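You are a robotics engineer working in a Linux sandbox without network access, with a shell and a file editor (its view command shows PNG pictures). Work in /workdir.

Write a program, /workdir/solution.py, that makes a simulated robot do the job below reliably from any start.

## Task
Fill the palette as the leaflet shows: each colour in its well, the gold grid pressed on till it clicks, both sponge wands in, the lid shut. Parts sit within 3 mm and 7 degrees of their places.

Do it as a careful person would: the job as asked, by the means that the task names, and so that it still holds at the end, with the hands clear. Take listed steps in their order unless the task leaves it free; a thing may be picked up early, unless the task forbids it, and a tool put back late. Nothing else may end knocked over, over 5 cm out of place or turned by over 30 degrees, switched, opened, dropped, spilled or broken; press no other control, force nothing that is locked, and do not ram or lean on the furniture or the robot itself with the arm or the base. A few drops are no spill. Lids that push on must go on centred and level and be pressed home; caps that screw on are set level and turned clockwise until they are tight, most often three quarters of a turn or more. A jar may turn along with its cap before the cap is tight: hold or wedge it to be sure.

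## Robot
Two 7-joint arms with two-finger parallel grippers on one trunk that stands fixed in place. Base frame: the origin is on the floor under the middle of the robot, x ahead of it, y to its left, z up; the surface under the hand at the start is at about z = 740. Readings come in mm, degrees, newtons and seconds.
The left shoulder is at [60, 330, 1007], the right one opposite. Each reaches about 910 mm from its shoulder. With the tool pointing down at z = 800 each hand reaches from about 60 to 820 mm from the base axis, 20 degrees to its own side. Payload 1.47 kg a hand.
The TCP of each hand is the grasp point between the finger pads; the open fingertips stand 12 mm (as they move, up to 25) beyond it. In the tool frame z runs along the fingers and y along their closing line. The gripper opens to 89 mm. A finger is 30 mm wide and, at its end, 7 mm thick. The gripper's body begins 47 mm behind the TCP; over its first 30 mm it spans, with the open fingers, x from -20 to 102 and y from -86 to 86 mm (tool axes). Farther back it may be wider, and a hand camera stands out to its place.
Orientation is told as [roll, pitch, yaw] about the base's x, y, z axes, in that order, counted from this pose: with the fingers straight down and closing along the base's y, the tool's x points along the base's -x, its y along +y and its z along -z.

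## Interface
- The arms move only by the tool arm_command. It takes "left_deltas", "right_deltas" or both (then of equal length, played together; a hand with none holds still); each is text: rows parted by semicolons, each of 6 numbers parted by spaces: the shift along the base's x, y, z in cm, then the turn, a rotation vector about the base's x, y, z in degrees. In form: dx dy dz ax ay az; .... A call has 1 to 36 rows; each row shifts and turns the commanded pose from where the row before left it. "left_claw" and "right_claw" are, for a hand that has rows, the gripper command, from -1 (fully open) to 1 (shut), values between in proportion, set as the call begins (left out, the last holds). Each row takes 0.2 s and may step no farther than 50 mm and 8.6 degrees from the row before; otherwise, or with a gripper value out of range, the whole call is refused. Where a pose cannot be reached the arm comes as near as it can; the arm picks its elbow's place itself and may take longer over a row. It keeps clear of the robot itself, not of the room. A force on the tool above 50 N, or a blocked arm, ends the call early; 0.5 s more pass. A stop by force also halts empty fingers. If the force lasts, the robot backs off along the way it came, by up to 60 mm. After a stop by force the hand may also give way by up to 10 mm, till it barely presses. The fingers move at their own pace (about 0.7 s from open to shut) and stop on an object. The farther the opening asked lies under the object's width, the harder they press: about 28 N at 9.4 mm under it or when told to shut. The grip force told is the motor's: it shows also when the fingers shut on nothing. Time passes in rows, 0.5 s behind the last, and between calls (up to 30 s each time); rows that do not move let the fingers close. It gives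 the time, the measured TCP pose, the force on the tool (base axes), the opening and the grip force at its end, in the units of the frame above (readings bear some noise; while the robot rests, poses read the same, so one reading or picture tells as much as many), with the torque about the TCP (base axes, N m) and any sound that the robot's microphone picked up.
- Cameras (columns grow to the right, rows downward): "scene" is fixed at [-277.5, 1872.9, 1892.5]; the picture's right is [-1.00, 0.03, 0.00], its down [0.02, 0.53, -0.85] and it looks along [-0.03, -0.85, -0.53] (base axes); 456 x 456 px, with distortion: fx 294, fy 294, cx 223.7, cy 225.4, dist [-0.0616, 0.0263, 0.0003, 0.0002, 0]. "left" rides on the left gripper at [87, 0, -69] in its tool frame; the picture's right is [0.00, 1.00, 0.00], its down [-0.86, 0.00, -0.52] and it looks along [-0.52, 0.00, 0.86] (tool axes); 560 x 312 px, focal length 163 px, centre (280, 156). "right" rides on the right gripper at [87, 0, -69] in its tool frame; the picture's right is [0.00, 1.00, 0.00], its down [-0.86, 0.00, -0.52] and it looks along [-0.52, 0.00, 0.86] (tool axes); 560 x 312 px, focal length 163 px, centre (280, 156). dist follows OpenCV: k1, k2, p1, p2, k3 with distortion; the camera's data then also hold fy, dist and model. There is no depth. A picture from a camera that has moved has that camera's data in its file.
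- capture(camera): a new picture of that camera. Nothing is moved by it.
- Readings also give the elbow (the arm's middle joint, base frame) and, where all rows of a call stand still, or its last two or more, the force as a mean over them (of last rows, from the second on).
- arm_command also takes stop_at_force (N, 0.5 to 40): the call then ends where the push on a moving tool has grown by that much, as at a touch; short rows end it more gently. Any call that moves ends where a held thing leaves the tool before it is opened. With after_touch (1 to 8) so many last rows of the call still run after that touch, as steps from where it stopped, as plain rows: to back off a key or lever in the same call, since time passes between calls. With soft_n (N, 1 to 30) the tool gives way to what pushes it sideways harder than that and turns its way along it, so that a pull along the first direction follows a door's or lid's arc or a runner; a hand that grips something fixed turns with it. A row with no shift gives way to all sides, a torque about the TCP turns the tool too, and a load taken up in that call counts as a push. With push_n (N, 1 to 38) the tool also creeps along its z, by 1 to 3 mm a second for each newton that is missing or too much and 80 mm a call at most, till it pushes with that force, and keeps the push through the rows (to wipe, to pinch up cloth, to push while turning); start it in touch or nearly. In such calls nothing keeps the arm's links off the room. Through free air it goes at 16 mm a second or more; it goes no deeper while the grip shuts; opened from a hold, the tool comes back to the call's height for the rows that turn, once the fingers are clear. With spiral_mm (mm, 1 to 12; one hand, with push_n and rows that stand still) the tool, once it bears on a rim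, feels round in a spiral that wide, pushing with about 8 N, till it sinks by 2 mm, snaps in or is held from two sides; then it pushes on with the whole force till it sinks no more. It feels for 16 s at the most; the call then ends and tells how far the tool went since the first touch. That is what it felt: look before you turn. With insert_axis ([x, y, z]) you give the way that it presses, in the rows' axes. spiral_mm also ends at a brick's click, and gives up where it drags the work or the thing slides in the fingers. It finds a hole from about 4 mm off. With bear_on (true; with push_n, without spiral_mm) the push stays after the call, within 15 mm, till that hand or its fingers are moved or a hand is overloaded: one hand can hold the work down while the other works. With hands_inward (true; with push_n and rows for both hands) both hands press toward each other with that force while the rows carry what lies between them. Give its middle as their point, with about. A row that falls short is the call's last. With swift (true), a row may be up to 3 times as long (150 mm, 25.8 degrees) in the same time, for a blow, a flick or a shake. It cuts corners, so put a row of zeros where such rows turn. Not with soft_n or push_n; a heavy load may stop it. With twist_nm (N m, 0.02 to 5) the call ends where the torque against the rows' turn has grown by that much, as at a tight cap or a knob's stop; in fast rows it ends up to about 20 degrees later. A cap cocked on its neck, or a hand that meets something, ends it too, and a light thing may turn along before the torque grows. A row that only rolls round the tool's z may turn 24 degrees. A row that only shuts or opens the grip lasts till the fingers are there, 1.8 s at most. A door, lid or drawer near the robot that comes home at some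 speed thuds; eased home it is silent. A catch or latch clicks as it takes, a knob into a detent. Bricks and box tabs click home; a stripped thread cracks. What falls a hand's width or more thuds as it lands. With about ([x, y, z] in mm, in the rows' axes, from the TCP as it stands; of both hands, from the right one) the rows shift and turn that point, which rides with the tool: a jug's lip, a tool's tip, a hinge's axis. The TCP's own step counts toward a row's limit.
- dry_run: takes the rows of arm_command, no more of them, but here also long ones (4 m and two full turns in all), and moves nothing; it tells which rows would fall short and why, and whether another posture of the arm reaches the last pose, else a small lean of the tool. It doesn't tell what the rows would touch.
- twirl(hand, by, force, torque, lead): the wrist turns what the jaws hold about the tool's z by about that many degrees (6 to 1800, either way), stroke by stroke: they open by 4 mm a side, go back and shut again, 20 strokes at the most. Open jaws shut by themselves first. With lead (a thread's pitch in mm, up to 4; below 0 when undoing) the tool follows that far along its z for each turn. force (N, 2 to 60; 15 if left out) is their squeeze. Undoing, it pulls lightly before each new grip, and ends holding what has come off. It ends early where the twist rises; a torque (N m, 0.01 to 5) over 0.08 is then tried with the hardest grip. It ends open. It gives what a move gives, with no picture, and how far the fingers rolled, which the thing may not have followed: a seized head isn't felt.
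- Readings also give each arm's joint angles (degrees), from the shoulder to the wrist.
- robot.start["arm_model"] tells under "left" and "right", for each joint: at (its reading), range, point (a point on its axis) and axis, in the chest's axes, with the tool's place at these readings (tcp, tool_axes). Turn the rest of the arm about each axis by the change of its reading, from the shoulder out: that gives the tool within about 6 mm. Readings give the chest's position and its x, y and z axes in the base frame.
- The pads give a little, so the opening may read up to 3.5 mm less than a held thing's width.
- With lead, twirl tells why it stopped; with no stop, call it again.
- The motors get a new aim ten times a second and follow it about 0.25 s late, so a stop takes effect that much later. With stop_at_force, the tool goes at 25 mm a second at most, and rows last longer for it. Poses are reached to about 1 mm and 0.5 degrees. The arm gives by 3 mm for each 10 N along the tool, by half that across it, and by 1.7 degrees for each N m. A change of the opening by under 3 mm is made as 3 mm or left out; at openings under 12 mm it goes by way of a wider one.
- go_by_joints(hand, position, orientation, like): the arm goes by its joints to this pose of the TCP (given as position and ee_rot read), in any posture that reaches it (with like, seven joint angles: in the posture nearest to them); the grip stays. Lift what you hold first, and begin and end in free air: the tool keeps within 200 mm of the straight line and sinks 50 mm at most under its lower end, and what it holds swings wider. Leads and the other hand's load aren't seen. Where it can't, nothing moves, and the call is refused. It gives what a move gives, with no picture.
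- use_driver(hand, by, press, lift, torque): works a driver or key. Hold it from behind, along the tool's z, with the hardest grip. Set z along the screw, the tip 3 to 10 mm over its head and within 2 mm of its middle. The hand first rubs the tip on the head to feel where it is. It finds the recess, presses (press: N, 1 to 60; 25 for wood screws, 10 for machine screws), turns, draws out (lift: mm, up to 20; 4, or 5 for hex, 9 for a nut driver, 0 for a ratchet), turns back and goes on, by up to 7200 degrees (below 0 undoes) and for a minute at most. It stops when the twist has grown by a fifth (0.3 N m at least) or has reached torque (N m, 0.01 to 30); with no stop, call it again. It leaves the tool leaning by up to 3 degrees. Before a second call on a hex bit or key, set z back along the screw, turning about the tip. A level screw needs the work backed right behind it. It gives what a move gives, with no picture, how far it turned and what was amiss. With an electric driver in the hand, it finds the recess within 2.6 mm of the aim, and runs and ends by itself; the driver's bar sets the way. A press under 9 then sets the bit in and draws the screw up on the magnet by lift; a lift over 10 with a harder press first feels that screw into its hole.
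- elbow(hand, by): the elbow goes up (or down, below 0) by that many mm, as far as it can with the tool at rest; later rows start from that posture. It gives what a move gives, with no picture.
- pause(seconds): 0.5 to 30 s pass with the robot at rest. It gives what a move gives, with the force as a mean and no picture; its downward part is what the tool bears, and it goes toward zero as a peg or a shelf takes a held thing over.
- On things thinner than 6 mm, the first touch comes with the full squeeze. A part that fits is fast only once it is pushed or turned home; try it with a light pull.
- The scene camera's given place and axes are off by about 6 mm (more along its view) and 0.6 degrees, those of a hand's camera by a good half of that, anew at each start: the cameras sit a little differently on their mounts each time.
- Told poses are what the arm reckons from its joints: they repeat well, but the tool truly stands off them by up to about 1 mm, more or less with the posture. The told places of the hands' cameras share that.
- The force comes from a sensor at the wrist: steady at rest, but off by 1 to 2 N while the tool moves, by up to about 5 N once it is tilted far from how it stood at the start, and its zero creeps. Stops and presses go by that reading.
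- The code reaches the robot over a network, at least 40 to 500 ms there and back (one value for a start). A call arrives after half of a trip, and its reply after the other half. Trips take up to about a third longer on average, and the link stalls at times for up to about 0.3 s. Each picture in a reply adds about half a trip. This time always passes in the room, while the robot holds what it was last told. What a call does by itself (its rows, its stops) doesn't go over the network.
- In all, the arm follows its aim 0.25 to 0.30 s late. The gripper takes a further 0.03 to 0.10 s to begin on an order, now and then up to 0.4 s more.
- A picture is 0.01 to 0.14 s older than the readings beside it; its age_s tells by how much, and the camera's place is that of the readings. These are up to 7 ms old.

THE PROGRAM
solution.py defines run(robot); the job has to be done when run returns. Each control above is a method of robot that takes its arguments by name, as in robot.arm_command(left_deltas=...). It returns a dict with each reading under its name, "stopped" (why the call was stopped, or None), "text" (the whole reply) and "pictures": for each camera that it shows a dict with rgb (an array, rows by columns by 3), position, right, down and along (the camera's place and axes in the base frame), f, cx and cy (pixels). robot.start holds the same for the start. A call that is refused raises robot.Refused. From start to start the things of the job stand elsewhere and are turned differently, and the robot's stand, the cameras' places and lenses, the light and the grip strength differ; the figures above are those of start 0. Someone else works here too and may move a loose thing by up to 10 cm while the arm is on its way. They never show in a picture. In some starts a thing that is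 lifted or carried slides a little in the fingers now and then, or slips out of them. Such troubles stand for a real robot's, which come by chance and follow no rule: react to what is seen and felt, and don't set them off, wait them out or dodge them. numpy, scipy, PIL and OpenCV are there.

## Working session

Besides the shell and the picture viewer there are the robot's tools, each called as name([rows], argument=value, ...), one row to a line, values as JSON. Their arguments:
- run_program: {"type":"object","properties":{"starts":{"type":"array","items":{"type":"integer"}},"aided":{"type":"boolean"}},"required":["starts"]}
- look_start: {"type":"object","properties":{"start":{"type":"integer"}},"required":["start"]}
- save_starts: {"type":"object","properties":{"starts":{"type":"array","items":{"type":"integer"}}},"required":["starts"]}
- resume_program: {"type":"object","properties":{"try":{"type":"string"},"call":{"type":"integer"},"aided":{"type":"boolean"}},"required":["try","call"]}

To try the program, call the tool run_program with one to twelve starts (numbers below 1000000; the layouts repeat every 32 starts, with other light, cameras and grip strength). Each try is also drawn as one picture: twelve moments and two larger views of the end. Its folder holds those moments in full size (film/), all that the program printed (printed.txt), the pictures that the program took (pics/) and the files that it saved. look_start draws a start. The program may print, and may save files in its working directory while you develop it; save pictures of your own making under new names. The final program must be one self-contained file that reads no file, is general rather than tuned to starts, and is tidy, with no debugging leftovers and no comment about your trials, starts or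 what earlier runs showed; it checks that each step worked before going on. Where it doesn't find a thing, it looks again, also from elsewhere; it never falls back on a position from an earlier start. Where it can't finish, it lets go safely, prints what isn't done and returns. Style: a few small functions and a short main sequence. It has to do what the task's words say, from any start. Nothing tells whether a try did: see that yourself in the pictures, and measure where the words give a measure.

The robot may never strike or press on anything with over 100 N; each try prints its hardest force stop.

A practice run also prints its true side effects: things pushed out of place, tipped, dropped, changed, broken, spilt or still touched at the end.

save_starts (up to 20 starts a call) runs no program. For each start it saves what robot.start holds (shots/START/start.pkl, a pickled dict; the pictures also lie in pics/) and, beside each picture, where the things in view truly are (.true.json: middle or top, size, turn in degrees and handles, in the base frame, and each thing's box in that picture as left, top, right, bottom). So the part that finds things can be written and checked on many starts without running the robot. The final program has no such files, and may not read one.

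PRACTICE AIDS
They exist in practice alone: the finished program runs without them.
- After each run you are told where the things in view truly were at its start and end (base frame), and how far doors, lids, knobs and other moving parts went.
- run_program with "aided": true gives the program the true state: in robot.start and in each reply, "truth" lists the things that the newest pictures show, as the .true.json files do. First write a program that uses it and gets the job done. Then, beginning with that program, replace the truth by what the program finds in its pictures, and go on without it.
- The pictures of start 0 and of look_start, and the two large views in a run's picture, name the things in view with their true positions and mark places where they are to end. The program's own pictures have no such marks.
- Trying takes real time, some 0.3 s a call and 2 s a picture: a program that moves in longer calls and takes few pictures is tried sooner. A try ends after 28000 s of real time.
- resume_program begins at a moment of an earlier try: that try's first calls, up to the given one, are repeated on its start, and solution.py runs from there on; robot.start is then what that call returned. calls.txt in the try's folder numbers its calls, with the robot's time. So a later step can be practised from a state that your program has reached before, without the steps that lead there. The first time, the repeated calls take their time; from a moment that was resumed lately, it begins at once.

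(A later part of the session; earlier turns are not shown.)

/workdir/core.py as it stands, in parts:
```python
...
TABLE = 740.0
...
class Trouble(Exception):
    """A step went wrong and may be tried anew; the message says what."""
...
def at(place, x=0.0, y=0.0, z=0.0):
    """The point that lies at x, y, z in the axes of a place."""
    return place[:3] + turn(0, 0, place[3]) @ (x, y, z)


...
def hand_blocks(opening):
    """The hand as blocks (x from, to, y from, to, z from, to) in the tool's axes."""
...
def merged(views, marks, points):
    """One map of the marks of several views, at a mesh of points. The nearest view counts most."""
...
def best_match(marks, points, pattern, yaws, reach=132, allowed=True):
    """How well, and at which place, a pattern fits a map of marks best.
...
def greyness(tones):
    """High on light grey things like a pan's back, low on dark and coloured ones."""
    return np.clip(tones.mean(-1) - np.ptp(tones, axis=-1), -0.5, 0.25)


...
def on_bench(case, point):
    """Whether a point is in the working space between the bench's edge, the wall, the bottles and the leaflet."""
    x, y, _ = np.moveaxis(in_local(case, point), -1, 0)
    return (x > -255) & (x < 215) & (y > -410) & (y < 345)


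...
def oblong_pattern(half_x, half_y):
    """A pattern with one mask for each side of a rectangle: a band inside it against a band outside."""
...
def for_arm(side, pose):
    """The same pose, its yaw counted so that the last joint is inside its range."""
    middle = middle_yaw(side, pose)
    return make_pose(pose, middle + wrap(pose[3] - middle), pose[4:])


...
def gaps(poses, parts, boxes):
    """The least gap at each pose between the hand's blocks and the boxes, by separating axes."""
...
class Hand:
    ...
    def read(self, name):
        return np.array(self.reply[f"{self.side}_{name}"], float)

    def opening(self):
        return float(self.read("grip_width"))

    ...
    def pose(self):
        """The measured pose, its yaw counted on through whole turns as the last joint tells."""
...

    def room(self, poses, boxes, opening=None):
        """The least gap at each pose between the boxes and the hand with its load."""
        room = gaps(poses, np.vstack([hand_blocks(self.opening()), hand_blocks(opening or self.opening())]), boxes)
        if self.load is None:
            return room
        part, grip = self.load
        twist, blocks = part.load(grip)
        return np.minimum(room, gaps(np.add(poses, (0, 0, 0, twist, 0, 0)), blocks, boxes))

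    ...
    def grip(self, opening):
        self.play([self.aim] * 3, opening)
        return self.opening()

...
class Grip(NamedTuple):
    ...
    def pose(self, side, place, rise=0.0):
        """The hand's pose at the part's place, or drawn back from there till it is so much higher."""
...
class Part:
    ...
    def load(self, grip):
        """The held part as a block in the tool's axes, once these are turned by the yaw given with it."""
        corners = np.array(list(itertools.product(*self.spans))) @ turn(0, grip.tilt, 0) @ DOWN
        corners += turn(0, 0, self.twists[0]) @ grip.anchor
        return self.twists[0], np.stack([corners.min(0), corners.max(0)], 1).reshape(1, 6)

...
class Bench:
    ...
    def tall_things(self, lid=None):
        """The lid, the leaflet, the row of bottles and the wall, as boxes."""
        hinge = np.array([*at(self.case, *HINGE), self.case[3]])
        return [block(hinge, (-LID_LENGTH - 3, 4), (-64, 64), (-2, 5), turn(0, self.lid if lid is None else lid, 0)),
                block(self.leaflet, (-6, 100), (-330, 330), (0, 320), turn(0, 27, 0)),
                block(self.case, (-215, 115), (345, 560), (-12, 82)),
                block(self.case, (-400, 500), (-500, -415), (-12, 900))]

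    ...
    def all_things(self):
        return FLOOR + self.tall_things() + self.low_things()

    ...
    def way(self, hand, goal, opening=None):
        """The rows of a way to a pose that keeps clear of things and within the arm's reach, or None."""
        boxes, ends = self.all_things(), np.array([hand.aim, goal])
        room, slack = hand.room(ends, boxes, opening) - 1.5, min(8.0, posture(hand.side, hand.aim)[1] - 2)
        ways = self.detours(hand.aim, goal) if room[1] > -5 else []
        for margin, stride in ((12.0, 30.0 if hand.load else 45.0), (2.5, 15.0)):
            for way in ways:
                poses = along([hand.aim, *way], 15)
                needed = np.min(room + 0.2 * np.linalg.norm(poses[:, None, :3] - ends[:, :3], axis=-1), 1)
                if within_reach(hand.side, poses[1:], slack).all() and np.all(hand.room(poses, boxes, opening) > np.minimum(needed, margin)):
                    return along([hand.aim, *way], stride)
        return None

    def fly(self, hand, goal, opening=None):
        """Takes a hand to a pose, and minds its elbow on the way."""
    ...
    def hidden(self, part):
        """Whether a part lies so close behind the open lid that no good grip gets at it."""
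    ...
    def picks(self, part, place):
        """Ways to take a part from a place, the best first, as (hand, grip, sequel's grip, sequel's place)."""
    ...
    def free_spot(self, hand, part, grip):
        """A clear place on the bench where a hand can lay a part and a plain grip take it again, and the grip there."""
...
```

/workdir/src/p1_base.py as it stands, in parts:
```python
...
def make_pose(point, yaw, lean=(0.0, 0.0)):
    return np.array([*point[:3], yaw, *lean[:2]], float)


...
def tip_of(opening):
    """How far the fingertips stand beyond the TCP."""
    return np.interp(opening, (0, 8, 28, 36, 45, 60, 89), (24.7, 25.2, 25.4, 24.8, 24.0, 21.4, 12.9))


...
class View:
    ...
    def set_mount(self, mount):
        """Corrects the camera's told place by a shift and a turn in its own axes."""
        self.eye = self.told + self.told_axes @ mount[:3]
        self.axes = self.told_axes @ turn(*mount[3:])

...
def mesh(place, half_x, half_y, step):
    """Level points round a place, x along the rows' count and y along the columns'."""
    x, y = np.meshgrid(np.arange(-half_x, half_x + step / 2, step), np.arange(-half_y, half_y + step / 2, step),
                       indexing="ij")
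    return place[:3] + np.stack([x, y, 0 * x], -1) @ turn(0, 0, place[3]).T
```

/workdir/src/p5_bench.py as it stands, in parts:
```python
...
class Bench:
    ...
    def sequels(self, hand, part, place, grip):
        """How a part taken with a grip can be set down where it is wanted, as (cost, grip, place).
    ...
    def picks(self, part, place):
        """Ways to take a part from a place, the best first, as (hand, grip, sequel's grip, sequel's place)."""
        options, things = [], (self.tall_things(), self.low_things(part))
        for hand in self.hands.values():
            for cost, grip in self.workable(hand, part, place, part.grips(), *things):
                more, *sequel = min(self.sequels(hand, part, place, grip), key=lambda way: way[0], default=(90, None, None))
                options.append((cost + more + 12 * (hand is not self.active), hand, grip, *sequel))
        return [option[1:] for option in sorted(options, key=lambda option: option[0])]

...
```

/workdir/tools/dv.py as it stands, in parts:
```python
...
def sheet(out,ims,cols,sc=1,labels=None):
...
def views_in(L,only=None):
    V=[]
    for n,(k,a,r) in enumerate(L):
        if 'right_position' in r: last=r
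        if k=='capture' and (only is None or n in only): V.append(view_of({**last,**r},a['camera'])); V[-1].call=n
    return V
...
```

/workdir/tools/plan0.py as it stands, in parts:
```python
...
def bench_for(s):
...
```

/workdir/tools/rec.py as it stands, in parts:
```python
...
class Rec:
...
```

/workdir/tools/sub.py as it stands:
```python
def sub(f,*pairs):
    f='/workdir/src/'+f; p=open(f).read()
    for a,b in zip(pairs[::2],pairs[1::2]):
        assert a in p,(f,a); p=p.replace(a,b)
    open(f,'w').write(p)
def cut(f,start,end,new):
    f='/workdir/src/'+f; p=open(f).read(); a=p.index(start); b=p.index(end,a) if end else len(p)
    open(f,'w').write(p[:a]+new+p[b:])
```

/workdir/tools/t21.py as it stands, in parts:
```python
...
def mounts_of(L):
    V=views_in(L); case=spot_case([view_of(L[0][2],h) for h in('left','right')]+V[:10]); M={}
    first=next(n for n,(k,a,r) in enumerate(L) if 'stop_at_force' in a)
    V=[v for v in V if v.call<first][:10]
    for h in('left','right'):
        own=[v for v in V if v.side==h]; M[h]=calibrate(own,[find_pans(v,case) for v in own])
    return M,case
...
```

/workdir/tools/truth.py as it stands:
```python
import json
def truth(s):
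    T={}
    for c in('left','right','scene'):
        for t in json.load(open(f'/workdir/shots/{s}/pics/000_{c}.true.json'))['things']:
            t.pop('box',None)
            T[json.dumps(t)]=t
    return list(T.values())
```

```bash
cd /workdir && python - <<'E'
import sys; sys.path[:0]=['tools']
from sub import *
sub('p3_move.py','''    def room(self, poses, boxes, opening=None):
        """The least gap at each pose between the boxes and the hand with its load."""
        room = gaps(poses, np.vstack([hand_blocks(self.opening()), hand_blocks(opening or self.opening())]), boxes)
''','''    def blocks(self, opening=None):
        return hand_blocks(self.opening() if opening is None else opening)

    def room(self, poses, boxes, opening=None):
        """The least gap at each pose between the boxes and the hand with its load, opened as now or as given."""
        room = gaps(poses, np.vstack([self.blocks(), self.blocks(opening)]), boxes)
''')
sub('p5_bench.py',"if room[1] > -5 else []","if gaps(goal, hand.blocks(opening), self.tall_things())[0] > 0 else []")
E
python tools/dv.py; python tools/plan0.py 26 14
cat > tools/stage.py <<'E'
"""dev: stages drops of held parts, to exercise the recovery"""
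import numpy as np
def install(core,robot,chance,most=8,flip=0.0):
    from core import Trouble,Hand,Bench,along,make_pose,at,for_arm,TABLE
    rng=np.random.default_rng(int(abs(robot.start['right_position'][0])*10+abs(robot.start['left_position'][1])*1000)+int(robot.start['pictures']['left']['rgb'][100,100].sum()))
    seat=core.seat; n=[0]; done={}
    def s2(bench,hand,grip):
        part=hand.load[0]; kind=type(part).__name__
        if n[0]<most and done.get(part.name,0)<1 and rng.random()<chance[kind]:
            done[part.name]=1; n[0]+=1
            spots=[at(bench.case,rng.uniform(-110,60),rng.uniform(-100,100))]*4
            if kind=='Grid': spots=[at(bench.case,rng.uniform(-130,-10),rng.uniform(-140,140))]
            if kind=='Pan':
                spots+=[at(bench.grid.place,*rng.uniform(-65,65,2))]*2+[at(bench.rest[0],*rng.uniform(-40,40,2))]
                spots+=[at(p.place,*rng.uniform(-20,20,2)) for p in bench.pans if p.place is not None and not p.seated][:1]
            spot=spots[rng.integers(len(spots))]
            goal=hand.aim.copy(); goal[:2]=spot[:2]; goal[2]=TABLE+rng.uniform(70,100)
            for k in range(20):
                g=goal.copy(); g[3]+=rng.uniform(-60,60)*(1+k/5); g[4:]=rng.uniform(-1,1,2)*(25 if kind=='Pan' else 4)*(rng.random()<flip)
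                g=for_arm(hand.side,g)
                if hand.room(g,bench.all_things(),part.approach+10)[0]>8 and bench.way(hand,g) is not None:
                    bench.fly(hand,g); hand.grip(part.approach+4)
                    core.print('STAGED drop',part.name,g.round())
                    raise Trouble('staged')
        return seat(bench,hand,grip)
    core.seat=s2
E
cat > solution.py <<'E'
import sys,time; sys.path[:0]=['/workdir','/workdir/tools']
import core, numpy as np
from rec import Rec
import spy, stage
def run(robot):
    robot=Rec(robot); spy.install(core,robot); stage.install(core,robot,dict(Pan=0.5,Grid=1,Wand=0.7),8,0.5)
    core.run(robot)
E
cp solution.py tools/stagesol.py
```

```text
26 *R[red [158 -18] t-35 r0 s12 g8 relay]RRRRRRLLLLRR[out [ 140 -216] t0 r12 s0 g45] 7
14 RRRL[pin [-90 312] t-35 r0 s12 g3 relay]LRRRRL[pur [ -2 311] t35 r0 s0 g3 relay]LLRR 2
```

```bash
cd /workdir && cat > tools/plan1.py <<'E'
from plan0 import *
np.set_printoptions(precision=0,suppress=True,linewidth=200)
rng=np.random.default_rng(1)
for s in range(0,32,2):
    b=bench_for(s); b.active=b.hands['right']; p=b.pans[0]; p.lie=FACE_DOWN; t0=time.time()
    for q in b.pans[1:]:
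        if q.place is not None and b.hidden(q): q.place=None
    if b.hidden(p): continue
    out=[]
    for k in range(3):
        for h,g,put,goal in b.picks(p,p.place):
            if b.way(h,g.pose(h.side,p.place,HOVER),p.approach) is not None: break
        else: out.append('NONE'); break
        b.active=h; h.aim=g.pose(h.side,p.place,HOVER); h.load=(p,g); h.reply={**h.reply,h.side+'_grip_width':p.width}
        out.append(f'{h.side} at {p.place[:2]} tilt {g.tilt} yaw {h.aim[3]:.0f}'); p.place=None
        relay=put is None
        if relay:
            try: put,goal=b.free_spot(h,p,g)
            except Trouble as e: out.append(str(e)); break
        if b.way(h,put.pose(h.side,goal,HOVER)) is None: out.append('NOWAY')
        h.aim=put.pose(h.side,goal,HOVER); h.load=None; p.place=goal
        if not relay:
            m=np.array([*p.place[:2],TABLE+20+tip_of(0)+HOVER,h.aim[3]]); out.append('stand, sweep '+str(b.way(h,for_arm(h.side,make_pose(at(m,38),m[3])),0.0) is not None)); break
    print(s,' | '.join(out),round(time.time()-t0),flush=True)
E
timeout 500 python tools/plan1.py
```

```text
0 right at [ 543. -204.] tilt 60 yaw -228 | stand, sweep True 0
2 right at [ 441. -109.] tilt 60 yaw -270 | stand, sweep True 0
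4 left at [501.  79.] tilt 60 yaw 201 | stand, sweep True 0
6 right at [474.  80.] tilt 60 yaw -187 | stand, sweep True 0
8 right at [418. 121.] tilt 60 yaw -169 | stand, sweep True 0
10 right at [ 388. -280.] tilt 60 yaw -35 | stand, sweep True 0
12 right at [401. -71.] tilt 60 yaw -254 | stand, sweep True 0
14 right at [341.  63.] tilt 60 yaw -233 | stand, sweep True 0
16 left at [511. 134.] tilt 60 yaw 156 | stand, sweep True 0
18 right at [ 521. -255.] tilt 60 yaw -223 | stand, sweep True 0
20 right at [550. 175.] tilt 60 yaw -145 | right at [462.   0.] tilt 60 yaw -90 | stand, sweep True 1
22 right at [ 413. -315.] tilt 0 yaw -314 | right at [ 364. -166.] tilt 60 yaw -270 | stand, sweep True 1
26 right at [513.  60.] tilt 60 yaw -199 | stand, sweep True 0
28 right at [433. -23.] tilt 60 yaw -82 | stand, sweep True 0
30 right at [494. 126.] tilt 0 yaw -282 | right at [364.   2.] tilt 60 yaw -180 | stand, sweep True 1
```

```bash
cd /workdir && python - <<'E'
import sys; sys.path[:0]=['tools']
from sub import *
sub('p5_bench.py','''                more, *sequel = min(self.sequels(hand, part, place, grip), key=lambda way: way[0], default=(90, None, None))
''','''                aside = (90 + abs(grip.tilt) / 2, None, None)
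                more, *sequel = min(self.sequels(hand, part, place, grip), key=lambda way: way[0], default=aside)
''')
E
python tools/dv.py
```

```text
(no output)
```

run_program(starts=[1,2,4,22], aided=true)

```text
start 1: the program ran to its end; ended at 1693 s after 715 calls; force stops 0; side effects: none; picture: runs/024_start1/film.png
truly, at the start (base frame, mm): cream colour pan middle [493.0, 14.0, 744.0], turned -87.0 degrees; yellow colour pan middle [645.0, -290.0, 744.0], turned 35.0 degrees; orange colour pan middle [628.0, -402.0, 744.0], turned -3.0 degrees; pink colour pan middle [409.0, 33.0, 744.0], turned -93.0 degrees; red colour pan middle [384.0, -47.0, 744.0], turned 28.0 degrees; brown colour pan middle [440.0, 133.0, 744.0], turned -131.0 degrees; green colour pan middle [392.0, -366.0, 744.0], turned -16.0 degrees; blue colour pan middle [543.0, 153.0, 744.0], turned 144.0 degrees; purple colour pan middle [416.0, -171.0, 744.0], turned 66.0 degrees; sponge wand middle [494.0, -336.0, 755.0], turned -149.0 degrees; sponge wand middle [531.0, -314.0, 755.0], turned -149.0 degrees; gold grid middle [687.0, 107.0, 744.0], turned 90.0 degrees; serum bottle middle [526.0, 250.0, 778.0], turned -84.0 degrees; balm stick middle [396.0, 250.0, 771.0], turned -84.0 degrees; cream jar middle [461.0, 250.0, 760.0], turned -84.0 degrees; palette lid middle [681.0, -120.0, 839.0], turned to 112.0 degrees (shut 0.0, open 112.0)
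truly, at the end (base frame, mm): cream colour pan middle [625.0, -81.0, 752.0], turned 0.0 degrees; yellow colour pan middle [625.0, -119.0, 752.0], turned 90.0 degrees; orange colour pan middle [625.0, -157.0, 752.0], turned 90.0 degrees; pink colour pan middle [587.0, -81.0, 752.0], turned -90.0 degrees; red colour pan middle [587.0, -119.0, 752.0], turned 90.0 degrees; brown colour pan middle [587.0, -157.0, 752.0], turned -91.0 degrees; green colour pan middle [548.0, -82.0, 752.0], turned -90.0 degrees; blue colour pan middle [548.0, -119.0, 752.0], turned 90.0 degrees; purple colour pan middle [548.0, -157.0, 752.0], turned 90.0 degrees; sponge wand middle [609.0, -208.0, 754.0], turned 135.0 degrees; gold grid middle [587.0, -119.0, 756.0], turned 90.0 degrees; applicator rest middle [513.0, -324.0, 748.0], turned -59.0 degrees; balm stick middle [396.0, 250.0, 771.0], turned -84.0 degrees; gift tray middle [526.0, 410.0, 758.0], turned -90.0 degrees; cream jar middle [461.0, 250.0, 760.0], turned -84.0 degrees; serum bottle middle [526.0, 250.0, 778.0], turned -84.0 degrees
truly, parts that move: palette lid turns from 0 (shut) to 112 (open) degrees: 112 at the start, 81.4 to 112 on the way, 112 at the end
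[33] STAGED drop cream pan [ 589. -106.  834. -300.  -15.   18.]
[33] staged
[166] STAGED drop brown pan [ 501. -176.  820.  -76.   -0.   -0.]
[166] staged
[206] the fingers missed the brown pan
[240] there is no way to grip the brown pan
[279] there is no way to grip the brown pan
[309] no clear way for the right hand
[322] the fingers missed the brown pan
[362] the fingers missed the brown pan
[469] STAGED drop green pan [ 552. -151.  814.  -50.    4.   -4.]
[469] staged
[568] STAGED drop gold grid [ 460. -170.  820.   22.   -3.   -3.]
[568] staged
[649] STAGED drop outer wand [ 591. -211.  825. -278.    0.   -0.]
[649] staged
[668] no free spot for the outer wand
[670] no free spot for the outer wand
[672] no free spot for the outer wand
[674] no free spot for the outer wand
[676] no free spot for the outer wand
[678] no free spot for the outer wand
[680] no free spot for the outer wand
[682] no free spot for the outer wand
[684] no free spot for the outer wand
[686] no free spot for the outer wand
[688] no free spot for the outer wand
[690] no free spot for the outer wand
[692] no free spot for the outer wand
[694] no free spot for the outer wand
[696] no free spot for the outer wand
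[698] no free spot for the outer wand
[700] no free spot for the outer wand
[702] no free spot for the outer wand
[704] no free spot for the outer wand
[706] no free spot for the outer wand
[708] no free spot for the outer wand
[710] no free spot for the outer wand
[710] Not done, as a step failed again and again: the outer wand is not in, the lid is not shut.

start 2: the program ran to its end; ended at 1275 s after 689 calls; force stops 0; side effects: none; picture: runs/024_start2/film.png
truly, at the start (base frame, mm): cream colour pan middle [441.0, -109.0, 744.0], turned 0.0 degrees; yellow colour pan middle [544.0, -262.0, 744.0], turned 105.0 degrees; orange colour pan middle [535.0, -195.0, 744.0], turned -105.0 degrees; pink colour pan middle [571.0, 74.0, 744.0], turned 47.0 degrees; red colour pan middle [543.0, -361.0, 744.0], turned -39.0 degrees; brown colour pan middle [442.0, 84.0, 744.0], turned 43.0 degrees; green colour pan middle [609.0, -367.0, 744.0], turned -25.0 degrees; blue colour pan middle [465.0, -221.0, 744.0], turned -178.0 degrees; purple colour pan middle [733.0, -181.0, 744.0], turned -96.0 degrees; sponge wand middle [652.0, -277.0, 755.0], turned -176.0 degrees; sponge wand middle [696.0, -275.0, 755.0], turned -176.0 degrees; gold grid middle [716.0, 192.0, 744.0], turned 7.0 degrees; balm stick middle [446.0, 300.0, 771.0], turned -84.0 degrees; palette case middle [622.0, -70.0, 754.0], turned -90.0 degrees; cream jar middle [511.0, 300.0, 760.0], turned -84.0 degrees; palette lid middle [731.0, -70.0, 839.0], turned to 112.0 degrees (shut 0.0, open 112.0)
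truly, at the end (base frame, mm): cream colour pan middle [675.0, -31.0, 752.0], turned 0.0 degrees; yellow colour pan middle [675.0, -69.0, 752.0], turned 180.0 degrees; orange colour pan middle [674.0, -107.0, 752.0], turned 1.0 degrees; pink colour pan middle [637.0, -31.0, 752.0], turned 90.0 degrees; red colour pan middle [636.0, -69.0, 752.0], turned 90.0 degrees; brown colour pan middle [637.0, -107.0, 752.0], turned 90.0 degrees; green colour pan middle [599.0, -31.0, 752.0], turned 0.0 degrees; blue colour pan middle [599.0, -69.0, 752.0], turned 180.0 degrees; purple colour pan middle [599.0, -107.0, 752.0], turned 1.0 degrees; sponge wand middle [551.0, -69.0, 754.0], turned 179.0 degrees; sponge wand middle [566.0, -69.0, 754.0], turned -180.0 degrees; gold grid middle [637.0, -69.0, 756.0], turned 0.0 degrees; cream jar middle [511.0, 300.0, 760.0], turned -84.0 degrees; gift tray middle [576.0, 460.0, 758.0], turned -90.0 degrees; serum bottle middle [576.0, 300.0, 778.0], turned -84.0 degrees; applicator rest middle [675.0, -273.0, 748.0], turned -86.0 degrees
truly, parts that move: palette lid turns from 0 (shut) to 112 (open) degrees: 112 at the start, -0 to 112 on the way, -0 at the end
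[39] the right hand was stopped in row 4 (right hand): the held thing left the tool
[105] STAGED drop orange pan [ 705. -270.  832.  -92.   -2.  -17.]
[105] staged
[185] the right hand was stopped in row 19 (right hand): the held thing left the tool
[239] the left hand was stopped in row 3 (left hand): the held thing left the tool
[322] STAGED drop green pan [ 558. -141.  833.  -17.   -0.    0.]
[322] staged
[367] STAGED drop blue pan [ 741. -192.  828. -275.    6.   -9.]
[367] staged
[438] the right hand fell short of a pose
[456] the right hand fell short of a pose
[477] the right hand fell short of a pose
[600] the left hand was stopped in row 6 (left hand): the held thing left the tool

start 4: the program ran to its end; ended at 1669 s after 776 calls; force stops 0; side effects: none; picture: runs/024_start4/film.png
truly, at the start (base frame, mm): cream colour pan middle [501.0, 79.0, 744.0], turned -159.0 degrees; yellow colour pan middle [427.0, 19.0, 744.0], turned 171.0 degrees; orange colour pan middle [528.0, -272.0, 744.0], turned -134.0 degrees; pink colour pan middle [564.0, 11.0, 744.0], turned -17.0 degrees; red colour pan middle [719.0, -353.0, 744.0], turned 97.0 degrees; brown colour pan middle [572.0, 153.0, 744.0], turned -9.0 degrees; green colour pan middle [412.0, -297.0, 744.0], turned -72.0 degrees; blue colour pan middle [443.0, -128.0, 744.0], turned -70.0 degrees; purple colour pan middle [778.0, -105.0, 744.0], turned -126.0 degrees; sponge wand middle [575.0, -360.0, 755.0], turned 176.0 degrees; sponge wand middle [619.0, -363.0, 755.0], turned 176.0 degrees; gold grid middle [691.0, 103.0, 744.0], turned 138.0 degrees; applicator rest middle [596.0, -361.0, 748.0], turned -94.0 degrees; palette case middle [572.0, -120.0, 754.0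], turned -90.0 degrees; palette lid middle [681.0, -120.0, 839.0], turned to 112.0 degrees (shut 0.0, open 112.0); balm stick middle [396.0, 250.0, 771.0], turned -84.0 degrees
truly, at the end (base frame, mm): cream colour pan middle [617.0, -68.0, 757.0], turned 88.0 degrees; yellow colour pan middle [617.0, -106.0, 755.0], turned -92.0 degrees; orange colour pan middle [615.0, -144.0, 754.0], turned -92.0 degrees; pink colour pan middle [580.0, -66.0, 759.0], turned -2.0 degrees; red colour pan middle [579.0, -104.0, 757.0], turned 178.0 degrees; brown colour pan middle [494.0, -105.0, 770.0], turned 129.0 degrees; green colour pan middle [412.0, -297.0, 744.0], turned -72.0 degrees; purple colour pan middle [589.0, -240.0, 744.0], turned -90.0 degrees; sponge wand middle [575.0, -360.0, 755.0], turned 176.0 degrees; sponge wand middle [619.0, -363.0, 755.0], turned 176.0 degrees; gold grid middle [691.0, 103.0, 744.0], turned 138.0 degrees; balm stick middle [396.0, 250.0, 771.0], turned -84.0 degrees; gift tray middle [526.0, 410.0, 758.0], turned -90.0 degrees; cream jar middle [461.0, 250.0, 760.0], turned -84.0 degrees; applicator rest middle [596.0, -361.0, 748.0], turned -94.0 degrees; serum bottle middle [526.0, 250.0, 778.0], turned -84.0 degrees
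truly, parts that move: palette lid turns from 0 (shut) to 112 (open) degrees: 112 at the start, 81 to 112 on the way, 112 at the end
[56] the fingers missed the cream pan
[100] STAGED drop yellow pan [632. -33. 828. -16. -21.  -1.]
[100] staged
[164] STAGED drop pink pan [591. -25. 810. -82.   0.  -0.]
[164] staged
[177] the pink pan is not where it was
[255] STAGED drop brown pan [ 496. -131.  814.  -20.    0.    0.]
[255] staged
[297] the right hand was stopped in row 3 (right hand): the held thing left the tool
[339] the right hand was stopped in row 3 (right hand): the held thing left the tool
[384] the left hand was stopped in row 3 (left hand): the held thing left the tool
[426] the left hand was stopped in row 3 (left hand): the held thing left the tool
[469] the fingers missed the brown pan
[509] the right hand was stopped in row 4 (right hand): the held thing left the tool
[523] the fingers missed the brown pan
[559] the brown pan is not to be found
[591] the brown pan is not to be found
[624] the brown pan is not to be found
[657] the brown pan is not to be found
[695] the fingers missed the brown pan
[736] there is no way to grip the brown pan
[763] no clear way for the right hand
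[775] the fingers missed the brown pan
[775] Not done, as a step failed again and again: the brown pan is not in, the green pan is not in, the blue pan is not in, the purple pan is not in, the gold grid is not in, the inner wand is not in, the outer wand is not in, the lid is not shut.

start 22: the program ran to its end; ended at 640 s after 284 calls; force stops 0; side effects: none; picture: runs/024_start22/film.png
truly, at the start (base frame, mm): cream colour pan middle [413.0, -315.0, 744.0], turned 46.0 degrees; yellow colour pan middle [542.0, -348.0, 744.0], turned 134.0 degrees; orange colour pan middle [689.0, -299.0, 744.0], turned -53.0 degrees; pink colour pan middle [463.0, 114.0, 744.0], turned 15.0 degrees; red colour pan middle [379.0, -246.0, 744.0], turned 74.0 degrees; brown colour pan middle [312.0, 233.0, 744.0], turned -128.0 degrees; green colour pan middle [359.0, 79.0, 744.0], turned 168.0 degrees; blue colour pan middle [445.0, 65.0, 744.0], turned 87.0 degrees; purple colour pan middle [558.0, 216.0, 744.0], turned -124.0 degrees; sponge wand middle [642.0, -185.0, 755.0], turned 156.0 degrees; sponge wand middle [682.0, -203.0, 755.0], turned 156.0 degrees; gold grid middle [599.0, 98.0, 744.0], turned 95.0 degrees; palette lid middle [631.0, -70.0, 839.0], turned to 112.0 degrees (shut 0.0, open 112.0); palette case middle [522.0, -70.0, 754.0], turned -90.0 degrees; applicator rest middle [661.0, -194.0, 748.0], turned -114.0 degrees; serum bottle middle [476.0, 300.0, 778.0], turned -84.0 degrees
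truly, at the end (base frame, mm): cream colour pan middle [574.0, -31.0, 752.0], turned 90.0 degrees; yellow colour pan middle [594.0, 143.0, 744.0], turned 100.0 degrees; orange colour pan middle [689.0, -299.0, 744.0], turned -53.0 degrees; pink colour pan middle [463.0, 114.0, 744.0], turned 15.0 degrees; red colour pan middle [379.0, -246.0, 744.0], turned 74.0 degrees; green colour pan middle [359.0, 79.0, 744.0], turned 168.0 degrees; blue colour pan middle [445.0, 65.0, 744.0], turned 87.0 degrees; purple colour pan middle [558.0, 216.0, 744.0], turned -124.0 degrees; sponge wand middle [642.0, -185.0, 755.0], turned 156.0 degrees; sponge wand middle [682.0, -203.0, 755.0], turned 156.0 degrees; gold grid middle [600.0, 106.0, 744.0], turned 100.0 degrees; balm stick middle [346.0, 300.0, 771.0], turned -84.0 degrees; gift tray middle [476.0, 460.0, 758.0], turned -90.0 degrees; cream jar middle [411.0, 300.0, 760.0], turned -84.0 degrees; serum bottle middle [476.0, 300.0, 778.0], turned -84.0 degrees; soap carton middle [546.0, 300.0, 765.0], turned -84.0 degrees
truly, parts that move: palette lid turns from 0 (shut) to 112 (open) degrees: 112 at the start, 112 to 112 on the way, 112 at the end
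[37] the right hand was stopped in row 3 (right hand): the held thing left the tool
[60] STAGED drop cream pan [585. -83. 829.  11.   0.  -0.]
[60] staged
[104] the yellow pan is not where it was
[125] STAGED drop yellow pan [599. 126. 811. -90.   0.   0.]
[125] staged
[143] the fingers missed the yellow pan
[163] the fingers missed the yellow pan
[175] the yellow pan is not where it was
[187] the yellow pan is not where it was
[204] the fingers missed the yellow pan
[217] the yellow pan is not where it was
[232] the fingers can't get down to the yellow pan
[247] the fingers can't get down to the yellow pan
[261] the yellow pan is not where it was
[273] the yellow pan is not where it was
[283] Not done, as a step failed again and again: the yellow pan is not in, the orange pan is not in, the pink pan is not in, the red pan is not in, the brown pan is not in, the green pan is not in, the blue pan is not in, the purple pan is not in, the gold grid is not in, the inner wand is not in, the outer wand is not in, the lid is not shut.
```

```bash
cd /workdir && cat > tools/lf.py <<'E'
"""look_for results against the truth"""
import sys,glob,re; sys.path[:0]=['/workdir/tools']
from rec import load
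import numpy as np
for run in sys.argv[1:]:
    L=load(f'/workdir/runs/{run}/log.pkl'); T=open(f'/workdir/runs/{run}/trace.txt').read().split('\n'); n=0; print(run)
    for l in T:
        if re.match(r'\d+ ',l): n=int(l.split()[0])
        if l.startswith('# > look_for'): n0=n
        if l.startswith('# PRINT') and 'staged' not in l: print('   ',n,l[8:70].split('[')[0])
        m=re.match(r'# < take \((\w+)',l)
        if l.startswith('# > tip_over'): print('   ',n,'tip over')
        m=re.match(r'# < look_for None (\w+) (\w+)@(\[.*\]) (.*) cpu (.*)',l)
        if m:
            key={'pan':m[1]+' col','grid':'gold grid','wand':'sponge'}[m[2]]; p=np.array(eval(m[3]))
            c=[t for k,a,r in L[n0+3:n+1] for t in r.get('truth',[]) if t['name'].startswith(key)]
            t=min(c[::-1],key=lambda t:np.linalg.norm(np.array(t['centre'])-p[:3])//20) if c else None
            print(f' {n0}-{n}',m[1],m[2],m[3],m[4],'| true',t and (t['centre'],t['yaw'],t.get('tilt')))
E
python tools/lf.py 024_start1 024_start2 024_start4 024_start22
```

```text
024_start1
    33 STAGED drop cream pan 
 36-44 cream pan [570.8, -125.3, 760.0, 24.0] askew | true ([570.0, -125.0, 755.0], -67.0, 0)
    166 STAGED drop brown pan 
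 169-201 brown pan [623.1, -91.2, 766.0, 0.0] face down | true ([479.0, -221.0, 746.0], 111.0, 173)
    206 the fingers missed the brown pan
 208-240 brown pan [634.1, -80.2, 748.0, 48.0] face down | true ([479.0, -221.0, 746.0], 111.0, 173)
    240 there is no way to grip the brown pan
 242-274 brown pan [748.1, -67.2, 768.0, 174.2] upright | true ([479.0, -221.0, 746.0], 111.0, 173)
    279 there is no way to grip the brown pan
    309 no clear way for the right hand
 281-309 brown pan [625.1, -72.2, 768.0, 0.0] face down | true ([479.0, -221.0, 746.0], 111.0, 173)
    322 the fingers missed the brown pan
 324-354 brown pan [506.1, -195.2, 748.0, 6.0] face down | true ([479.0, -221.0, 746.0], 111.0, 173)
    362 the fingers missed the brown pan
 364-395 brown pan [481.1, -223.2, 748.0, 18.0] face down | true None
    423 tip over
 427-435 brown pan [442.0, -256.4, 748.0, 0.0] flat | true ([440.0, -257.0, 744.0], -90.0, 0)
    469 STAGED drop green pan 
 472-480 green pan [555.0, -149.2, 762.0, 36.0] askew | true ([553.0, -148.0, 755.0], -51.0, 0)
    568 STAGED drop gold grid 
 571-579 gold grid [472.6, -198.0, 761.8, 67.2, 12.4, -5.5] askew | true ([471.0, -196.0, 758.0], 67.0, 14)
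    649 STAGED drop outer wand 
 652-660 outer wand [592.1, -207.1, 756.0, 80.0] askew | true ([592.0, -205.0, 755.0], 128.0, 107)
    668 no free spot for the outer wand
    670 no free spot for the outer wand
    672 no free spot for the outer wand
    674 no free spot for the outer wand
    676 no free spot for the outer wand
    678 no free spot for the outer wand
    680 no free spot for the outer wand
    682 no free spot for the outer wand
    684 no free spot for the outer wand
    686 no free spot for the outer wand
    688 no free spot for the outer wand
    690 no free spot for the outer wand
    692 no free spot for the outer wand
    694 no free spot for the outer wand
    696 no free spot for the outer wand
    698 no free spot for the outer wand
    700 no free spot for the outer wand
    702 no free spot for the outer wand
    704 no free spot for the outer wand
    706 no free spot for the outer wand
    708 no free spot for the outer wand
    710 no free spot for the outer wand
    710 Not done, as a step failed again and again: the outer wand is 
024_start2
    39 the right hand was stopped in row 4 (right hand): the held thi
 42-51 cream pan [479.4, -93.8, 748.0, 0.0] flat | true ([480.0, -94.0, 744.0], 0.0, 0)
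    105 STAGED drop orange pan 
 108-116 orange pan [727.3, -265.6, 752.0, 54.0] askew | true ([727.0, -266.0, 746.0], -35.0, 7)
    185 the right hand was stopped in row 19 (right hand): the held th
 188-213 red pan [768.2, 113.5, 748.0, 22.9] flat | true ([768.0, 112.0, 744.0], -157.0, 0)
    239 the left hand was stopped in row 3 (left hand): the held thing
 242-250 red pan [640.9, -67.5, 760.0, 6.0] askew | true ([642.0, -68.0, 754.0], 98.0, 9)
    322 STAGED drop green pan 
 325-334 green pan [511.5, -191.3, 748.0, 78.0] flat | true ([511.0, -192.0, 744.0], -12.0, 0)
    367 STAGED drop blue pan 
 370-404 blue pan [783.5, -193.9, 748.0, 18.0] face down | true ([785.0, -195.0, 744.0], -72.0, 180)
    438 the right hand fell short of a pose
    456 the right hand fell short of a pose
    477 the right hand fell short of a pose
 458-504 blue pan [444.1, -139.6, 748.0, 0.0] face down | true ([444.0, -141.0, 744.0], 1.0, 180)
    519 tip over
 523-531 blue pan [459.1, -139.6, 748.0, 0.0] flat | true ([460.0, -140.0, 744.0], -180.0, 0)
    600 the left hand was stopped in row 6 (left hand): the held thing
 603-611 gold grid [634.3, 122.2, 748.0, 1.6] flat | true ([634.0, 121.0, 744.0], 1.0, 0)
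024_start4
    56 the fingers missed the cream pan
 58-67 cream pan [469.8, 166.8, 748.0, 18.0] flat | true ([471.0, 167.0, 744.0], -159.0, 0)
    100 STAGED drop yellow pan 
 103-112 yellow pan [642.4, 8.7, 748.0, 78.0] flat | true ([644.0, 9.0, 744.0], 169.0, 0)
    164 STAGED drop pink pan 
 167-175 pink pan [590.9, -20.8, 748.0, 30.0] flat | true ([591.0, -21.0, 746.0], -58.0, 7)
    177 the pink pan is not where it was
 179-187 pink pan [590.9, -20.8, 748.0, 30.0] flat | true ([591.0, -21.0, 746.0], -58.0, 7)
    255 STAGED drop brown pan 
 258-289 brown pan [512.5, -118.7, 758.0, 12.0] face down | true ([514.0, -119.0, 754.0], -166.0, 173)
    297 the right hand was stopped in row 3 (right hand): the held thi
 300-331 brown pan [507.2, -123.5, 754.0, 0.0] face down | true ([508.0, -124.0, 752.0], 180.0, 180)
    339 the right hand was stopped in row 3 (right hand): the held thi
 342-374 brown pan [508.7, -124.0, 754.0, 0.0] face down | true ([509.0, -124.0, 752.0], -180.0, 180)
    384 the left hand was stopped in row 3 (left hand): the held thing
 387-418 brown pan [507.5, -124.0, 756.0, 0.0] face down | true ([509.0, -124.0, 752.0], -180.0, 180)
    426 the left hand was stopped in row 3 (left hand): the held thing
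 429-462 brown pan [507.4, -124.4, 756.0, 0.0] face down | true ([509.0, -124.0, 752.0], -180.0, 180)
    469 the fingers missed the brown pan
 471-501 brown pan [507.4, -123.4, 754.0, 0.0] face down | true ([509.0, -124.0, 752.0], -180.0, 180)
    509 the right hand was stopped in row 4 (right hand): the held thi
    523 the fingers missed the brown pan
    559 the brown pan is not to be found
    591 the brown pan is not to be found
    624 the brown pan is not to be found
    657 the brown pan is not to be found
 658-690 brown pan [608.8, -68.0, 768.0, 0.0] face down | true ([494.0, -105.0, 770.0], 129.0, 92)
    695 the fingers missed the brown pan
 697-729 brown pan [728.8, -62.0, 768.0, 171.0] upright | true ([494.0, -105.0, 770.0], 129.0, 92)
    736 there is no way to grip the brown pan
    763 no clear way for the right hand
 738-763 brown pan [617.8, -68.0, 768.0, 0.0] face down | true ([494.0, -105.0, 770.0], 129.0, 92)
    775 the fingers missed the brown pan
    775 Not done, as a step failed again and again: the brown pan is n
024_start22
    37 the right hand was stopped in row 3 (right hand): the held thi
 40-48 cream pan [424.6, -293.8, 748.0, 48.0] flat | true ([425.0, -294.0, 744.0], 49.0, 0)
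    60 STAGED drop cream pan 
 63-72 cream pan [574.3, -95.0, 758.0, 84.0] askew | true ([575.0, -94.0, 755.0], 83.0, 12)
    104 the yellow pan is not where it was
 106-114 yellow pan [605.9, -324.7, 748.0, 48.0] flat | true ([607.0, -325.0, 744.0], 140.0, 0)
    125 STAGED drop yellow pan 
 128-136 yellow pan [595.4, 131.5, 754.0, 6.0] askew | true ([597.0, 130.0, 749.0], 95.0, 21)
    143 the fingers missed the yellow pan
 145-154 yellow pan [595.4, 137.5, 754.0, 12.0] askew | true ([596.0, 136.0, 748.0], 96.0, 20)
    163 the fingers missed the yellow pan
 165-173 yellow pan [594.4, 141.5, 748.0, 12.0] flat | true ([595.0, 142.0, 744.0], 100.0, 0)
    175 the yellow pan is not where it was
 177-185 yellow pan [594.4, 142.5, 748.0, 12.0] flat | true ([595.0, 142.0, 744.0], 100.0, 0)
    187 the yellow pan is not where it was
 189-197 yellow pan [594.4, 142.5, 752.0, 12.0] askew | true ([595.0, 142.0, 744.0], 100.0, 0)
    204 the fingers missed the yellow pan
 206-214 yellow pan [594.4, 141.5, 748.0, 12.0] flat | true ([595.0, 142.0, 744.0], 100.0, 0)
    217 the yellow pan is not where it was
 219-227 yellow pan [594.4, 141.5, 748.0, 6.0] flat | true ([595.0, 142.0, 744.0], 100.0, 0)
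    232 the fingers can't get down to the yellow pan
 234-242 yellow pan [594.4, 142.5, 748.0, 12.0] flat | true ([594.0, 143.0, 744.0], 100.0, 0)
    247 the fingers can't get down to the yellow pan
 249-257 yellow pan [595.4, 142.5, 748.0, 12.0] flat | true ([594.0, 143.0, 744.0], 100.0, 0)
    261 the yellow pan is not where it was
 263-271 yellow pan [594.4, 142.5, 748.0, 12.0] flat | true ([594.0, 143.0, 744.0], 100.0, 0)
    273 the yellow pan is not where it was
 275-283 yellow pan [594.4, 142.5, 748.0, 12.0] flat | true ([594.0, 143.0, 744.0], 100.0, 0)
    283 Not done, as a step failed again and again: the yellow pan is 
```

```bash
cd /workdir && cat > tools/t30.py <<'E'
from dv import *
from t21 import mounts_of
import time,re
np.set_printoptions(precision=1,suppress=True,linewidth=200)
CASES=[('024_start1',169,177,(501,-176),(479,-221)),('024_start1',324,332,(530,-170),(479,-221)),('024_start1',364,372,(506,-195),(479,-221)),('024_start2',370,380,(741,-192),(785,-195)),('024_start2',458,480,(444,-140),(444,-141)),('024_start4',258,266,(496,-131),(514,-119)),('024_start4',300,308,(510,-120),(508,-124))]
def data():
    for run,a,b,P,T in CASES:
        L=load(f'/workdir/runs/{run}/log.pkl'); M,case=mounts_of(L)
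        V=[v for v in views_in(L) if a<=v.call<=b][:4]
        for v in V: v.set_mount(M[v.side])
        yield run,V,case,np.array(P),np.array(T)
if __name__=='__main__':
  ims=[]
  for run,V,case,P,T in data():
    m=[greyness(v.tone) for v in V]; pts=mesh(np.array([*P,750,0]),143,143,1)
    ims.append((merged(V,m,pts)+0.5)*340)
    res=[]
    for h in range(746,771,2):
        pts=mesh(np.array([*P,h,0]),143,143,1); mm=merged(V,m,pts)
        near=np.linalg.norm(pts[...,:2]-T,axis=-1)<10; ok=on_bench(case,pts)&(np.linalg.norm(pts[...,:2]-at(case,38,38)[:2],axis=-1)>9+abs(h-756))
        res.append([best_match(mm,pts,oblong_pattern(14,14),range(0,90,6),23,k) for k in(near,ok&~near)])
    print(run,len(V),*[(round(float(f),3),p) for f,p in (max((r[i] for r in res),key=lambda r:r[0]) for i in(0,1))])
  sheet('view/a.png',ims,4,1.3)
E
python tools/t30.py
```

```text
024_start1 4 (0.15, array([ 481., -222.,  750.,   18.])) (0.089, array([624., -76., 756.,  54.]))
024_start1 4 (0.005, array([ 486., -228.,  746.,   48.])) (0.096, array([ 523., -289.,  770.,   24.]))
024_start1 4 (0.179, array([ 481., -224.,  748.,   18.])) (0.094, array([627., -76., 756.,  42.]))
024_start2 4 (0.16, array([ 784., -194.,  748.,   18.])) (0.107, array([ 676., -272.,  750.,    0.]))
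024_start2 3 (0.141, array([ 444., -140.,  748.,    0.])) (0.049, array([405., -11., 752.,  84.]))
024_start4 4 (0.256, array([ 513., -119.,  758.,   12.])) (0.092, array([ 508., -127.,  770.,   18.]))
024_start4 4 (0.258, array([ 508., -123.,  754.,    0.])) (0.07, array([ 505., -134.,  770.,    0.]))
```

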